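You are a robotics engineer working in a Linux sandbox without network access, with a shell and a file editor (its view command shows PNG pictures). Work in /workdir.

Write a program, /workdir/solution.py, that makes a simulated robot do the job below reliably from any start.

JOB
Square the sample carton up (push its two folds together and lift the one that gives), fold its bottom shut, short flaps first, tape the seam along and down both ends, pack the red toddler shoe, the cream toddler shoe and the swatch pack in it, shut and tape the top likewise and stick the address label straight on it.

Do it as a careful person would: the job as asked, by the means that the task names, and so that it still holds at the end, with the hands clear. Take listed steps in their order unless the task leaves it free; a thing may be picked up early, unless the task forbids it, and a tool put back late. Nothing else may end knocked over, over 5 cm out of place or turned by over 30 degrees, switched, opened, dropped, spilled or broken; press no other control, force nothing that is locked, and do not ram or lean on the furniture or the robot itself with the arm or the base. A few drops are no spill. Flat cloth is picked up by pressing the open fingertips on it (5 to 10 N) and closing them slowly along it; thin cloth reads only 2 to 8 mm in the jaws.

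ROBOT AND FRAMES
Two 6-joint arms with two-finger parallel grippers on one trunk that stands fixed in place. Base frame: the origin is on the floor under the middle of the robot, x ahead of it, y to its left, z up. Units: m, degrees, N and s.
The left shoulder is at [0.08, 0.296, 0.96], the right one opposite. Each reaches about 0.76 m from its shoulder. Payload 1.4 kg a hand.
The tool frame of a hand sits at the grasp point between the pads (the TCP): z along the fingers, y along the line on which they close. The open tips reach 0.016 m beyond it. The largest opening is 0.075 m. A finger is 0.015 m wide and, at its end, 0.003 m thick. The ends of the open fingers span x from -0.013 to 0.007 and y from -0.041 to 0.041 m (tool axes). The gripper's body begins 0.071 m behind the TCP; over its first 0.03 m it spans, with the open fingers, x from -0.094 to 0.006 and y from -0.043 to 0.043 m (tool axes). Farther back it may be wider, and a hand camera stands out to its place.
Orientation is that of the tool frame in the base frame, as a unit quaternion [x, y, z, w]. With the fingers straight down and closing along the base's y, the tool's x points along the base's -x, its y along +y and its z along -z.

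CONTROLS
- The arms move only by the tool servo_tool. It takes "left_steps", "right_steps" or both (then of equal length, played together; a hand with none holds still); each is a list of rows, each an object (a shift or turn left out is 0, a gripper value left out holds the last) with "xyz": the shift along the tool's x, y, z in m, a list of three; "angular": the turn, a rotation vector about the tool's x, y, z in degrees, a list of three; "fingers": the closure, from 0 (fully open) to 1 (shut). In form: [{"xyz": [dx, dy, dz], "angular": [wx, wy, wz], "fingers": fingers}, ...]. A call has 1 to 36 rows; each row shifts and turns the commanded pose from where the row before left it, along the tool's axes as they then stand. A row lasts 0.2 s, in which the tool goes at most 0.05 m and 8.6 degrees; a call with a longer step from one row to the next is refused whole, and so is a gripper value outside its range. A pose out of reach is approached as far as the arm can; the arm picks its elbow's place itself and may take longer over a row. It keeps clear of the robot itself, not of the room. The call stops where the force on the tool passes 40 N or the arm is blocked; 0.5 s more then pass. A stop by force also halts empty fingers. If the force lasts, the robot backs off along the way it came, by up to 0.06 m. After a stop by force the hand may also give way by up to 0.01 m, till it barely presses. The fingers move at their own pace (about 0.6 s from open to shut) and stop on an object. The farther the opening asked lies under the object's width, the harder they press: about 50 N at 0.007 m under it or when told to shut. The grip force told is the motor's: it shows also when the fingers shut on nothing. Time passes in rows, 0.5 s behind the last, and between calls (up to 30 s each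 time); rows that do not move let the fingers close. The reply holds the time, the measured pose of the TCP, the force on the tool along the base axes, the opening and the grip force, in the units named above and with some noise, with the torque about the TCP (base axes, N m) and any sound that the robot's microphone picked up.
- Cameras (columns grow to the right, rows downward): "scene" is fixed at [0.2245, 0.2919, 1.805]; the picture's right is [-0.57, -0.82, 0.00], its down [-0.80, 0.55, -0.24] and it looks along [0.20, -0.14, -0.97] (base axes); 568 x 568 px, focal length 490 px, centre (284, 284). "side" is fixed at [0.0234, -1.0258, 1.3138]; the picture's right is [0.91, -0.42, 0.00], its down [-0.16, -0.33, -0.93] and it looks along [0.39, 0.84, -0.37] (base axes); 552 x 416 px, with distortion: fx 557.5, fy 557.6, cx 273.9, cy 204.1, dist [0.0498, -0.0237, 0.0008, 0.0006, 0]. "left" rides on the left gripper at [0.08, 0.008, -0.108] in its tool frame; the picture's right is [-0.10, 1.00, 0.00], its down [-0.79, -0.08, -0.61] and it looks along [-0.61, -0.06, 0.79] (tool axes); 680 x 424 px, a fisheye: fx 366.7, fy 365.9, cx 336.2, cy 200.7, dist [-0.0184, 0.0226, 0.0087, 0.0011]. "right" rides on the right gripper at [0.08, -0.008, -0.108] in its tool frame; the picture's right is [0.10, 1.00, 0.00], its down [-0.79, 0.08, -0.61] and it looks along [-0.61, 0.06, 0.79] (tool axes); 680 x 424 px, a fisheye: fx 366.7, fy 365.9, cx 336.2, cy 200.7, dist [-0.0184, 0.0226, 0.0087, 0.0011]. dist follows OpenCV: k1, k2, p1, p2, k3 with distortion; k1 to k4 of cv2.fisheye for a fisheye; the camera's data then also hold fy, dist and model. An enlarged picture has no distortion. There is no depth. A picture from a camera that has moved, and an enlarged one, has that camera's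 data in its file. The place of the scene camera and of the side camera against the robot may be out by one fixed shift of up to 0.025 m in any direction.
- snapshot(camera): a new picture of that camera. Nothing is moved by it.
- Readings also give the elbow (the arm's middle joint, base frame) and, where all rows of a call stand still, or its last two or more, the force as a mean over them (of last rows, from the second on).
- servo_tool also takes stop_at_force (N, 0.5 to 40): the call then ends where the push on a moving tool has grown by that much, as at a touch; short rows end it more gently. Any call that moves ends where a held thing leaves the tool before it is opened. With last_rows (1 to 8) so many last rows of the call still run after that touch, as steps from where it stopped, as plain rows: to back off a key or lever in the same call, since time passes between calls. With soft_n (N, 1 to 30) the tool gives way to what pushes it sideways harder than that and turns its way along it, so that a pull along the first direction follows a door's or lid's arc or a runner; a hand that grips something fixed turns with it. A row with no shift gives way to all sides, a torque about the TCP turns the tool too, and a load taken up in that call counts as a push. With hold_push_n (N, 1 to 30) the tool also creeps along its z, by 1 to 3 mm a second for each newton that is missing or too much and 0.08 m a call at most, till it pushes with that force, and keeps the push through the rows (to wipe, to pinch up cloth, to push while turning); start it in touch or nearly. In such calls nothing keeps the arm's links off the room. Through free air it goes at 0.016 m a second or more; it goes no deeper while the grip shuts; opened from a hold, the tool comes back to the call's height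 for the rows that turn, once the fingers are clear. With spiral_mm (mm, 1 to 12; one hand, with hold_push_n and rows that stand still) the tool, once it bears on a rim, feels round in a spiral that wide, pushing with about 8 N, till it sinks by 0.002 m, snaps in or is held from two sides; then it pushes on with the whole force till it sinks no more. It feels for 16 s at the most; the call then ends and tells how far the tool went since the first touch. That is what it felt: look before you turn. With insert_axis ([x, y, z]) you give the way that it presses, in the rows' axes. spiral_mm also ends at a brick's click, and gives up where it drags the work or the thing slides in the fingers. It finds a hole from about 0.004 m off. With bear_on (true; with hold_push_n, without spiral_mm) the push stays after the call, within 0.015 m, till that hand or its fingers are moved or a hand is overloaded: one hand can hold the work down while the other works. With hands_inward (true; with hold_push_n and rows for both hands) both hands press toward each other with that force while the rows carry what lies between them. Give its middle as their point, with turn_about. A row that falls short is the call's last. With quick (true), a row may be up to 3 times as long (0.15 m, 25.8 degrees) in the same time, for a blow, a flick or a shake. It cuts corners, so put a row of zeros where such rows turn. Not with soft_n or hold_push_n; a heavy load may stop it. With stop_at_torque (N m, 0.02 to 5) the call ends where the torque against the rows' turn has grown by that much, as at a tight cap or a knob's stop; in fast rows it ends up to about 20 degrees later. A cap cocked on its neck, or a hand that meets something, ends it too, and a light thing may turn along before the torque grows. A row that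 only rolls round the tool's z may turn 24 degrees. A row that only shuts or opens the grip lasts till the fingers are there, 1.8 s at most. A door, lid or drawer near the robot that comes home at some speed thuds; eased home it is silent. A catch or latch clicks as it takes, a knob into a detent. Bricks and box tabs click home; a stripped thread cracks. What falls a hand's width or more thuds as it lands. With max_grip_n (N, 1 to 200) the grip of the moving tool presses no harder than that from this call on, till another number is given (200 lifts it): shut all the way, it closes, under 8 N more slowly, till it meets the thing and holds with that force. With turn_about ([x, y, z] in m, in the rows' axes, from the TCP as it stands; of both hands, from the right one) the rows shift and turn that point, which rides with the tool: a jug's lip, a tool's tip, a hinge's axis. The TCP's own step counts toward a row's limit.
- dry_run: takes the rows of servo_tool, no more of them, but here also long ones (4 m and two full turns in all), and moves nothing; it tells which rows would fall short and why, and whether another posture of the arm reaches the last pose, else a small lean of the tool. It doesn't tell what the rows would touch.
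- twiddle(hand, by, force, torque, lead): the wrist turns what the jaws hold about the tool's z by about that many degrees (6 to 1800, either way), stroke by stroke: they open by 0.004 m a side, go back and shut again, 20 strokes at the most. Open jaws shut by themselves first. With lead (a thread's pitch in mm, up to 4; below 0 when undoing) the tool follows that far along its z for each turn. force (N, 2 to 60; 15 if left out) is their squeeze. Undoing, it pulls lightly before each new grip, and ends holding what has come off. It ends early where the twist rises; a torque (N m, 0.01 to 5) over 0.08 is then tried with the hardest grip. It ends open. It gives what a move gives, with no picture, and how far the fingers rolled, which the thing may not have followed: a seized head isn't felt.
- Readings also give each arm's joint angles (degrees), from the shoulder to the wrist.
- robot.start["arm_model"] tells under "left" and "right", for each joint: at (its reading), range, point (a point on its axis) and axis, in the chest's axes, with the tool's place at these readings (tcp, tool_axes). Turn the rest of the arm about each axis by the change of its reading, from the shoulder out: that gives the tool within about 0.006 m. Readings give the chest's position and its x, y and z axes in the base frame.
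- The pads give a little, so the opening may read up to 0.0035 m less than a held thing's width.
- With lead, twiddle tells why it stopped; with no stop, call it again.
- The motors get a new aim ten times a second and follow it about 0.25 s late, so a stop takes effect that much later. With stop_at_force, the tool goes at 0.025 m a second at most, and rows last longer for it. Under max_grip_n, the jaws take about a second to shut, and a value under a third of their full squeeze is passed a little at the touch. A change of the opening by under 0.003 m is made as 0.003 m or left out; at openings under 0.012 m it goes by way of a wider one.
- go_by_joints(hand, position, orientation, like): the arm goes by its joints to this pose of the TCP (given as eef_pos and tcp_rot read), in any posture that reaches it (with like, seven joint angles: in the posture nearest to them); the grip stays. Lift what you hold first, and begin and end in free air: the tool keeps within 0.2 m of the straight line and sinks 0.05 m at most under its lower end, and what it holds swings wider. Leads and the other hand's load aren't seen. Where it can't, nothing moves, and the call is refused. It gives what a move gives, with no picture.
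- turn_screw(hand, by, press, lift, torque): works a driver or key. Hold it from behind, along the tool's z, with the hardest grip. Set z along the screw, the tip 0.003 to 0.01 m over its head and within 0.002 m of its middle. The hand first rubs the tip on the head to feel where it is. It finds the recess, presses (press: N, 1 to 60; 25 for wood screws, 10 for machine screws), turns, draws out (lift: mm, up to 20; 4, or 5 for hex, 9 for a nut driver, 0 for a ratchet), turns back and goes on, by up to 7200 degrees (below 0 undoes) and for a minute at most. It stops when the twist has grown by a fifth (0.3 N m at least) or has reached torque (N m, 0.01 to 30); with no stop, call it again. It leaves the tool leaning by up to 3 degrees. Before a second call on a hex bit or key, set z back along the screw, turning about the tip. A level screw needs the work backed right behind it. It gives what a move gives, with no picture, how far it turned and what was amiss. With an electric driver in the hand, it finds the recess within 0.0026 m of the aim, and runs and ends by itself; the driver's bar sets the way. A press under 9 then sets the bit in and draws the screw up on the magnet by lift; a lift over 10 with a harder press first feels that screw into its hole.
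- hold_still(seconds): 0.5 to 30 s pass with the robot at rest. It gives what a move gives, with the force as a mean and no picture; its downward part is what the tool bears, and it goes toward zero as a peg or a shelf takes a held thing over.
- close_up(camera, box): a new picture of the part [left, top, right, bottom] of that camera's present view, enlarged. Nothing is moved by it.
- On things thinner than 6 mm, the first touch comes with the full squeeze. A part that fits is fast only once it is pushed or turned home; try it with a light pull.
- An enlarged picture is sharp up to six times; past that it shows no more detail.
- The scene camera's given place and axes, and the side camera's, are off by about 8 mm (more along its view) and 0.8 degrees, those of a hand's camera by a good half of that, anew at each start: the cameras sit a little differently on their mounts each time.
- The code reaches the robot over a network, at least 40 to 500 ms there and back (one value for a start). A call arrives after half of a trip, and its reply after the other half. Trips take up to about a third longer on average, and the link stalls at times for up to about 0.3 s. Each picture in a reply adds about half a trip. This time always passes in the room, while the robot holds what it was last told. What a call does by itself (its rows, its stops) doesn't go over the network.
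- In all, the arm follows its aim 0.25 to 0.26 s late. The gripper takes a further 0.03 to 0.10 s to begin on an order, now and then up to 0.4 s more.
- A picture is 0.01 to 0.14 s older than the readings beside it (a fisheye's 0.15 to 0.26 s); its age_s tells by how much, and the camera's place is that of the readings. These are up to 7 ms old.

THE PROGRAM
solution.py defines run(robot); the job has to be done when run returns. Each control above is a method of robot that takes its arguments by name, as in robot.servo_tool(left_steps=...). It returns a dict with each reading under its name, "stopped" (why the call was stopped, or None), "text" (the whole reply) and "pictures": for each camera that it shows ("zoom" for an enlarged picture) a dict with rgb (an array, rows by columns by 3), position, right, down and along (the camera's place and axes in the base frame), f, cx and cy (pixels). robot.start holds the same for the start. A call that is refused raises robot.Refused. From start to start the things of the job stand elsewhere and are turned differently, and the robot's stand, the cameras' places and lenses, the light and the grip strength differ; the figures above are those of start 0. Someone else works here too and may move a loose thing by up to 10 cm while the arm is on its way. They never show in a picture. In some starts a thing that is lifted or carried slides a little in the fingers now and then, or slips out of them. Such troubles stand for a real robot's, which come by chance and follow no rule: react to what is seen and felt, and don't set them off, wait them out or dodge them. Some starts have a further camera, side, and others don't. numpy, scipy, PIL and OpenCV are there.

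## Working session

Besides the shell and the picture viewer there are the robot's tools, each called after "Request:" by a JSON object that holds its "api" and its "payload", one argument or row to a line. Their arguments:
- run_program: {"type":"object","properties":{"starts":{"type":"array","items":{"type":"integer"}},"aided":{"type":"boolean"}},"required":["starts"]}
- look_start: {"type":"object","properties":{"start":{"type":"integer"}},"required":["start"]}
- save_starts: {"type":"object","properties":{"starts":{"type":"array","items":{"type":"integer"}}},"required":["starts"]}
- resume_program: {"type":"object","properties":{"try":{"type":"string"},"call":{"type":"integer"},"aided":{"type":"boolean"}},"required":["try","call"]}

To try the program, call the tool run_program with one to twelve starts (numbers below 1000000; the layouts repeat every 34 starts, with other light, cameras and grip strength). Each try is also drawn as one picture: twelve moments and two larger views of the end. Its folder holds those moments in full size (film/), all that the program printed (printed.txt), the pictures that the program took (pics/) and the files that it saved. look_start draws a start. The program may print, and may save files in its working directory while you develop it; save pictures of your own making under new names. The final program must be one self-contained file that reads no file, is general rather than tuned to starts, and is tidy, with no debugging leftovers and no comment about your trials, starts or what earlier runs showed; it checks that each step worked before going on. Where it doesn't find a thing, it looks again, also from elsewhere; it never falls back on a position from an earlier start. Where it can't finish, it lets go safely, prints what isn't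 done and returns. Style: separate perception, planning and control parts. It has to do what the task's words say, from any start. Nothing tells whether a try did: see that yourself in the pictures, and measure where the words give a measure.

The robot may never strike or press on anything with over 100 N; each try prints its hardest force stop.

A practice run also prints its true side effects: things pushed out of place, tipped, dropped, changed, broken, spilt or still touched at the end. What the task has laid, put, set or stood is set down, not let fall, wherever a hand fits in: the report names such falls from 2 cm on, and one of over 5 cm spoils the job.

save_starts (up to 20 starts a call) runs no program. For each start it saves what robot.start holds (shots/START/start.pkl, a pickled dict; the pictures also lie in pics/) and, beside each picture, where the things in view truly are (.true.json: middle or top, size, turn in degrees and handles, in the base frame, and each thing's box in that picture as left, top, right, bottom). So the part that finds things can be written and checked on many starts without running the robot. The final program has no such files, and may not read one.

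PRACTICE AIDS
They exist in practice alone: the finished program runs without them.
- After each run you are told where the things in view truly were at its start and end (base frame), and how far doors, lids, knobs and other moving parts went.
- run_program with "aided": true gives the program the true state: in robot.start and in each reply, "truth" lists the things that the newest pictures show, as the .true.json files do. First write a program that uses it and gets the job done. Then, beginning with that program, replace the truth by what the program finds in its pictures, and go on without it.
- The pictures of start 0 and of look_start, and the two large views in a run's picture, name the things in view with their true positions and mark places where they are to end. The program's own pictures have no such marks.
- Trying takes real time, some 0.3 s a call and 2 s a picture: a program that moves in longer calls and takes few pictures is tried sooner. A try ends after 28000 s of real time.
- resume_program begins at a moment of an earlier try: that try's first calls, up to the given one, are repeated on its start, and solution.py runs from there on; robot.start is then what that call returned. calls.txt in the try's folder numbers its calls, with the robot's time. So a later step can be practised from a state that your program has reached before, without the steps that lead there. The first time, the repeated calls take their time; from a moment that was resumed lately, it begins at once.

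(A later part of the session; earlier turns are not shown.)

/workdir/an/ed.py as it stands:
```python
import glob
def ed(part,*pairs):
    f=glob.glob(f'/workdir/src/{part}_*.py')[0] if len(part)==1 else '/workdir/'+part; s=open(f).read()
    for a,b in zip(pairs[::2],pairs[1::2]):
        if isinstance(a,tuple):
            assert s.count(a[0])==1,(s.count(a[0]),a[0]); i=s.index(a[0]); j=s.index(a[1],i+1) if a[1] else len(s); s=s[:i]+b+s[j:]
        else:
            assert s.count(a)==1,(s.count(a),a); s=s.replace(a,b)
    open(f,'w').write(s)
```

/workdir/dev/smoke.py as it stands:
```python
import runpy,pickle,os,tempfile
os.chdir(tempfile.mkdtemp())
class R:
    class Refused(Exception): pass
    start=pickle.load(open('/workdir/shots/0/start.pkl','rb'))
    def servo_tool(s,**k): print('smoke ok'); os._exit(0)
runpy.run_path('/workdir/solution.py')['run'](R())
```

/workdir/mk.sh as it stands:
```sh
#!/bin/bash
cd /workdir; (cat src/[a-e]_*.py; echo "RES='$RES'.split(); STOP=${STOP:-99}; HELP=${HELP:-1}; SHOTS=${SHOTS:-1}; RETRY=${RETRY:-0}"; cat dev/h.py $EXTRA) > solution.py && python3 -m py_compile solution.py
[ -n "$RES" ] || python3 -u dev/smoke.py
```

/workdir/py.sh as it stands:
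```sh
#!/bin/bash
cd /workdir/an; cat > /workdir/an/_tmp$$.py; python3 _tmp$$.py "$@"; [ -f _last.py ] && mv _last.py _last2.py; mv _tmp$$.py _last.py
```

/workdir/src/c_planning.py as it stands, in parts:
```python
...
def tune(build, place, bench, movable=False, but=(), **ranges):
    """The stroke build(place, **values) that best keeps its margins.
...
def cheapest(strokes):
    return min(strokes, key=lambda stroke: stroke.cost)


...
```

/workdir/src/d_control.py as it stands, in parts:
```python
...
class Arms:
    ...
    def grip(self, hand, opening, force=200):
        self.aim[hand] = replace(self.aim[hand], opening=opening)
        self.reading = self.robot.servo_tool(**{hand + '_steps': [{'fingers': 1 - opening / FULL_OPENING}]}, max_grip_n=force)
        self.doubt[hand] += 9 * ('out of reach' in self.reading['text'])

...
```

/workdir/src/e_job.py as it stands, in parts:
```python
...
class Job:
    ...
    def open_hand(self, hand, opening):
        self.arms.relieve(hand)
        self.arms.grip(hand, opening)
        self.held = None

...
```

```bash
cd /workdir && ./py.sh <<'E'
from ed import ed
ed('c',"""    return cheapest(tune(partial(build, flip=flip), carton, deeper, movable, ['gun'], grip=(-0.105, -0.066, -0.056),
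                         short=""","""    return cheapest(tune(partial(build, flip=flip), carton, deeper, movable, ['gun'], grip=(-0.105, -0.08 if gun.cant else -0.066, -0.056),
                         short=""")
ed('a',"GRIPPED, SQUEEZE = (0.015, 0.044), 200","GRIPPED, SQUEEZE = (0.015, 0.047), 200")
ed('e',"""        arms.grip('left', phases['go']['left'][0].opening)
        self.held, self.heelward = None, 0.0
""","""        self.open_hand('left', phases['go']['left'][0].opening)
        self.heelward = 0.0
""")
E
cd an; python3 fetch.py | cut -c1-130; cd ..; sed -n '/^class Arms/,$p' src/d_control.py
```

```text
064_start106 home (0.59 0.21 4)
  (0.80 0.35 -107) c270: 1.6 l:reach@grasp 1.6 gap2 0.7 gap3 0.6 gap4 0.8 {'grip': -0.059, 'short': 0.019, 'tilt': -10.0, 'lean': 
  (0.58 0.24 -39) c270: 0.0  {'grip': -0.08, 'short': 0.0, 'tilt': 23.0, 'lean': -4.0, 'goal_x': 0.008, 'goal_y': 0.016, 'goal_tur
  HOME
064_start109 home (0.49 0.23 15)
  (0.78 0.28 -110) c270: 0.4  {'grip': -0.068, 'short': 0.018, 'tilt': 2.0, 'lean': 66.0, 'goal_x': -0.008, 'goal_y': 0.019, 'goal
  (0.48 0.25 -15) c270: 0.1  {'grip': -0.079, 'short': 0.0, 'tilt': 23.0, 'lean': -3.0, 'goal_x': 0.0, 'goal_y': 0.007, 'goal_turn
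  (0.49 0.24 -1) c0: 0.0  {'grip': -0.066, 'short': 0.0, 'tilt': 20.0, 'lean': 0.0, 'goal_x': 0.0, 'goal_y': 0.0, 'goal_turn': 0.0
  HOME
064_start110 home (0.41 0.23 9)
  (0.54 0.08 -162) c0: 0.1  {'grip': -0.062, 'short': 0.0, 'tilt': -15.0, 'lean': 15.0, 'goal_x': -0.028, 'goal_y': -0.012, 'goal_
  (0.38 0.22 41) c0: 0.0  {'grip': -0.066, 'short': 0.0, 'tilt': 20.0, 'lean': 0.0, 'goal_x': 0.0, 'goal_y': 0.0, 'goal_turn': 0.0
  HOME
060_start86 home (0.52 0.13 8)
  (0.51 0.05 10) c90: 1.2 l:q6=-116@grasp 0.8 l:work@grasp 1.2 {'grip': -0.1, 'short': 0.015, 'tilt': 33.0, 'lean': 22.0, 'goal_x'
  (0.51 0.15 22) c90: 0.0  {'grip': -0.085, 'short': 0.0, 'tilt': 35.0, 'lean': 0.001, 'goal_x': 0.0, 'goal_y': 0.0, 'goal_turn': 
  HOME
064_start109 home (0.49 0.23 15)
  (0.55 0.25 -60) c180: 0.0  {'grip': -0.091, 'short': 0.0, 'tilt': 23.0, 'lean': -5.0, 'goal_x': 0.009, 'goal_y': 0.018, 'goal_tu
  (0.49 0.25 -14) c270: 0.0  {'grip': -0.08, 'short': 0.0, 'tilt': 27.0, 'lean': -1.0, 'goal_x': 0.001, 'goal_y': 0.006, 'goal_tur
  (0.49 0.23 0) c0: 0.0  {'grip': -0.066, 'short': 0.0, 'tilt': 20.0, 'lean': 0.0, 'goal_x': 0.0, 'goal_y': 0.0, 'goal_turn': 0.0,
  HOME
064_start110 home (0.41 0.23 9)
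  (0.50 0.20 -20) c180: 0.1  {'grip': -0.09, 'short': 0.0, 'tilt': 24.0, 'lean': -9.0, 'goal_x': 0.081, 'goal_y': 0.051, 'goal_tur
  (0.49 0.28 -16) c270: 0.1  {'grip': -0.073, 'short': 0.005, 'tilt': 16.0, 'lean': -11.0, 'goal_x': 0.011, 'goal_y': 0.003, 'goal
  (0.42 0.23 -20) c0: 0.0  {'grip': -0.066, 'short': 0.0, 'tilt': 20.0, 'lean': 0.0, 'goal_x': 0.0, 'goal_y': 0.0, 'goal_turn': 0.
  HOME
class Arms:
    """Drives the soft arms: each command leads its aim by what joint friction, pushes and loads take away."""

    def __init__(self, robot):
        self.robot = robot
        self.reading = robot.start
        self.heard = ''
        self.error = {hand: (np.zeros(6), ZERO) for hand in SIDE}
        self.command, self.doubt, self.sense, self.aim = {}, {}, {}, {}
        for hand in SIDE:
            self.aim[hand] = Aim(ZERO, EYE, self.opening(hand))
            self._restart(hand)

    def read_pose(self, hand):
        return np.array(self.reading[hand + '_eef_pos']), Rotation.from_quat(self.reading[hand + '_tcp_rot']).as_matrix()

    def pose(self, hand):
        """Pose of the tool, with the measured error of the readings taken out."""
        offsets, shift = self.error[hand]
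        tcp, axes, _, _ = forward(hand, self.joints(hand) + offsets)
        return tcp + shift, axes

    def point(self, hand):
        """Where the aimed point of the tool has got to."""
        tcp, axes = self.pose(hand)
        return tcp + axes @ self.aim[hand].at

    def lag(self, hand):
        return self.aim[hand].point - self.point(hand)

    def joints(self, hand):
        return np.delete(self.reading[hand + '_joint angles'], 2)

    def true_joints(self, hand):
        """The joint angles with which a flawless arm would have the tool's pose."""
        return inverse(hand, *self.pose(hand))[0]

    def correct(self, error):
        """Takes up each arm's measured joint offsets and shift."""
        self.error = error
        for hand in SIDE:
            tcp, axes = self.pose(hand)
            self.aim[hand] = Aim(tcp, axes, self.aim[hand].opening, at=ZERO)

    def opening(self, hand):
        return self.reading[hand + '_grip_width']

    def wait(self, seconds):
        self.reading = self.robot.hold_still(seconds=seconds)

    def grip(self, hand, opening, force=200):
        self.aim[hand] = replace(self.aim[hand], opening=opening)
        self.reading = self.robot.servo_tool(**{hand + '_steps': [{'fingers': 1 - opening / FULL_OPENING}]}, max_grip_n=force)
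        self.doubt[hand] += 9 * ('out of reach' in self.reading['text'])

    def settle(self, *hands):
        """Takes out what free hands still lack of their aims."""
        for _ in range(2):
            late = [hand for hand in hands if np.linalg.norm(self.lag(hand)) > 0.0025]
            for hand in late:
                self.doubt[hand] += 3
            if late:
                self.move({hand: [self.aim[hand]] for hand in late})

    def relieve(self, hand):
        """Raises a hand until it no longer presses on what it has set down, so that it does not lunge when it opens."""
        for _ in range(5):
            if self.reading[hand + '_contact_force'][2] > 6.5:
                self.work({hand: [self.aim[hand].shifted(UP * 0.006)]})

    def where(self, hand):
        """The aim at which the hand would rest where it is."""
        return replace(self.aim[hand], point=self.point(hand), axes=self.pose(hand)[1], push=ZERO)

    def work(self, paths, step=0.012, swing=5):
        """Moves hands that are in touch with something."""
        self.move(paths, step, swing, free=False)

    def move(self, paths, step=0.03, swing=7, free=True):
        """Takes the hands through their lists of aims in step with each other."""
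        self.heard = ''
        for _ in range(4):
            paths = self._play(self._sample(paths, step, swing), free)
            if not paths:
                return
        raise Blocked('the fingers keep catching')

    def _play(self, fine, free):
        """Gives the aims that remain if the robot stops because open fingers have lost touch with the work."""
        leads = {hand: self._lead(hand, aims, free) for hand, aims in fine.items()}
        poses = {hand: list(zip(*forward(hand, lead[0])[:2], [aim.opening for aim in fine[hand]])) for hand, lead in leads.items()}
        goals = [dict(zip(poses, together)) for together in zip(*poses.values())]
        done = 0
        while done <= len(goals):
            rows = list(itertools.islice(self._rows(goals + goals[-1:], done), ROWS_PER_CALL))
            played, lost = self._send([row for _, row in rows])
            done = (math.floor if played == ROWS_PER_CALL else math.ceil)(rows[played - 1][0])
            if lost and not fine.get(lost, [self.aim[lost]])[-1].opening:
                raise Blocked('what the fingers held has left them')
            if lost:
                return {hand: aims[min(done, len(aims)) - 1:] for hand, aims in fine.items()}
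        for hand, (commands, expected, sense) in leads.items():
            self.aim[hand], self.sense[hand] = fine[hand][-1], sense
            self.doubt[hand] += 0.25
            if free and np.allclose(self.command[hand][0], poses[hand][-1][0]):
                self._reckon(hand, *forward(hand, commands[-1] + self.joints(hand) - expected)[:2])
        return None

    def _reckon(self, hand, tcp, axes):
        """Draws the command, which is known only as a sum of rows, toward the one that the readings point to."""
        old_tcp, old_axes = self.command[hand]
        off = max(np.linalg.norm(tcp - old_tcp) / 0.02, angle_between(old_axes, axes) / 6)
        doubt = self.doubt[hand] + 3 * (off > 0.5)
        trust = doubt / (doubt + 1) / max(off, 1)
        self.command[hand], self.doubt[hand] = (old_tcp + (tcp - old_tcp) * trust, slerp(old_axes, axes, trust)), doubt * (1 - trust)

    def _rows(self, goals, first):
        """Poses no more than a row apart, each with the number of goals that are reached by then."""
        last = dict(self.command)
        for index in range(first, len(goals)):
            legs = {hand: (*last[hand][:2], *pose) for hand, pose in goals[index].items()}
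            count = math.ceil(max(max(np.linalg.norm(p1 - p0) / ROW_SHIFT, angle_between(r0, r1) / ROW_TURN, 1)
                                  for p0, r0, p1, r1, _ in legs.values()))
            for share in np.arange(1, count + 1) / count:
                yield index + share, {hand: (p0 + (p1 - p0) * share, slerp(r0, r1, share), opening)
                                      for hand, (p0, r0, p1, r1, opening) in legs.items()}
            last = goals[index]

    def _send(self, rows):
        """One call. Tells how many rows were played, for a row that falls short is the last, and which hand lost its hold."""
        before, steps = [self.command] + rows, {hand + '_steps': [] for hand in rows[0]}
        for last, row in zip(before, rows):
            for hand, (tcp, axes, opening) in row.items():
                back = last[hand][1].T
                steps[hand + '_steps'].append({'xyz': (back @ (tcp - last[hand][0])).tolist(), 'angular': rotvec(back @ axes).tolist(),
                                               'fingers': float(np.clip(1 - opening / FULL_OPENING, 0, 1))})
        self.reading = self.robot.servo_tool(**steps)
        text, reason = self.reading['text'], self.reading['stopped']
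        self.heard += ' '.join(line for line in text.splitlines() if 'heard' in line)
        if reason:
            for hand in SIDE:
                self._restart(hand)
            lost = re.search(r'row (\d+) \((left|right) hand\): the held thing left', reason)
            if not lost:
                raise Blocked(reason)
            return int(lost[1]), lost[2]
        short = re.findall(r'(left|right) hand out of reach.*?row (\d+).*?short by ([\d.]+) m', text)
        played = min([int(row) for _, row, _ in short] + [len(rows)])
        self.command = {**self.command, **{hand: pose[:2] for hand, pose in rows[played - 1].items()}}
        for hand, _, lack in short:
            (p0, r0), (p1, r1) = before[played - 1][hand][:2], self.command[hand]
            back = min((float(lack) + 1e-4) / (np.linalg.norm(p1 - p0) + 1e-4), 1)
            self.command[hand], self.doubt[hand] = (p1 + (p0 - p1) * back, slerp(r1, r0, back)), 9.0
        if any(float(lack) > SLIGHT_LACK for _, _, lack in short):
            self.aim = {hand: self.where(hand) for hand in SIDE}
            raise Blocked('the aim is out of reach')
        return played, None

    def _restart(self, hand):
        """Takes up the place where the hand stands as its command."""
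        self.command[hand], self.doubt[hand], self.sense[hand] = self.read_pose(hand), 9.0, np.zeros(6)
        self.aim[hand] = self.where(hand)

    def _sample(self, paths, step, swing):
        fine = {hand: [self.aim[hand]] for hand in paths}
        for index in range(max(len(path) for path in paths.values())):
            legs = {hand: (fine[hand][-1], path[min(index, len(path) - 1)]) for hand, path in paths.items()}
            count = max(max(np.linalg.norm(goal.tcp - start.tcp) / step, angle_between(start.axes, goal.axes) / swing,
                            np.linalg.norm(goal.push - start.push) / 4, abs(goal.weight - start.weight) / 0.5, 1)
                        for start, goal in legs.values())
            count = math.ceil(count - 1e-3)
            for hand, (start, goal) in legs.items():
                fine[hand] += [start.toward(goal, (row + 1) / count) for row in range(count)]
        return fine

    def _lead(self, hand, aims, free):
        """Joint commands for the aims, where the joints should then end, and which way each last turned."""
        offsets, shift = self.error[hand]
        wanted = inverse(hand, np.array([aim.tcp - shift for aim in aims]), np.array([aim.axes for aim in aims]))[0] - offsets
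        wanted = wanted.clip(JOINT_LOW + 1, JOINT_HIGH - 1)
        expected, sense, commands = self.joints(hand) if free else wanted[0], self.sense[hand], []
        for index, aim in enumerate(aims):
            change = wanted[max(index, 1)] - expected
            moving = np.abs(change) > (0.12 if free else 0.03)
            sense = np.where(moving, np.sign(change), sense)
            if index:
                expected = np.where(moving, wanted[index], expected)
            lift = UP * aim.weight
            wrench = np.r_[aim.push + lift, np.cross(aim.axes @ aim.at, aim.push) + np.cross(aim.axes @ aim.weight_at, lift)]
            give = jacobian(hand, wanted[index]).T @ wrench / JOINT_STIFFNESS if wrench.any() else 0
            commands.append(np.clip(expected + JOINT_FRICTION * sense + give, JOINT_LOW + 0.3, JOINT_HIGH - 0.3))
        return np.array(commands), expected, sense
```

```bash
cd /workdir && ./py.sh <<'E'
from ed import ed
ed('e',"""        self.open_hand('left', phases['go']['left'][0].opening)
        self.heelward = 0.0
""","""        arms.grip('left', phases['go']['left'][0].opening)
        self.held, self.heelward = None, 0.0
""")
E
cat > an/lint.py <<'E'
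import ast,re,glob,collections
src=''.join(open(f).read() for f in sorted(glob.glob('/workdir/src/[a-e]_*.py'))); t=ast.parse(src)
words=collections.Counter(re.findall(r'\w+',src))
for n in ast.walk(t):
    if isinstance(n,(ast.FunctionDef,ast.ClassDef)) and words[n.name]<2: print('unused',n.name)
    if isinstance(n,ast.alias) and words[(n.asname or n.name)]<2: print('unused import',n.name)
    if isinstance(n,ast.FunctionDef):
        used={m.id for m in ast.walk(n) if isinstance(m,ast.Name) and isinstance(m.ctx,ast.Load)}
        for a in [a.arg for a in n.args.args]+[m.id for m in ast.walk(n) if isinstance(m,ast.Name) and isinstance(m.ctx,ast.Store)]:
            if a not in used and a not in('self','_'): print('unused local',n.name,a)
loads={m.id for m in ast.walk(t) if isinstance(m,ast.Name) and isinstance(m.ctx,ast.Load)}|{m.attr for m in ast.walk(t) if isinstance(m,ast.Attribute) and isinstance(m.ctx,ast.Load)}
for m in ast.walk(t):
    k=m.id if isinstance(m,ast.Name) else m.attr if isinstance(m,ast.Attribute) else m.name if isinstance(m,ast.FunctionDef) else None
    if k and k not in loads and k[0]!='_': print('never read',k)
print(collections.Counter(len(l)//10*10 for l in src.splitlines() if len(l)>=130), len(src.splitlines()))
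E
python3 an/lint.py; grep -n "#" src/*.py | grep -v "# ---\|# ====" | head -20; head -40 src/a_geometry.py
```

```text
Counter({130: 57, 140: 11, 150: 1}) 2741
src/a_geometry.py:22:# GEOMETRY
src/b_perception.py:3:# PERCEPTION
src/c_planning.py:3:# PLANNING
src/d_control.py:3:# CONTROL
src/e_job.py:3:# JOB
"""Erects, packs, tapes and labels the sample carton with two soft arms.

Parts: GEOMETRY (frames, arm and work models), PERCEPTION (what the pictures show),
PLANNING (hand paths and their rating), CONTROL (driving the arms) and JOB (the steps and their checks).
Lengths are in m, angles in degrees, forces in N.
"""
import copy
import itertools
import math
import re
from contextlib import suppress
from dataclasses import dataclass, field, replace
from functools import partial

import cv2
import numpy as np
from scipy.ndimage import map_coordinates
from scipy.optimize import least_squares
from scipy.spatial.transform import Rotation

# ======================================================================================================
# GEOMETRY
# ======================================================================================================

ZERO = np.zeros(3)
EYE = np.eye(3)
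AHEAD, LEFTWARD, UP = EYE
TABLE = 0.74


class Trouble(Exception):
    """A step did not work out."""


def unit(vector):
    vector = np.asarray(vector, float)
    return vector / np.linalg.norm(vector)


def cos_sin(degrees):
```

```bash
cd /workdir && HELP=0 SHOTS=0 RETRY=1 ./mk.sh && cp -r src bak/src_c16a && cat src/[a-e]_*.py > solution.py && python3 -m py_compile solution.py
```

```text
smoke ok
```

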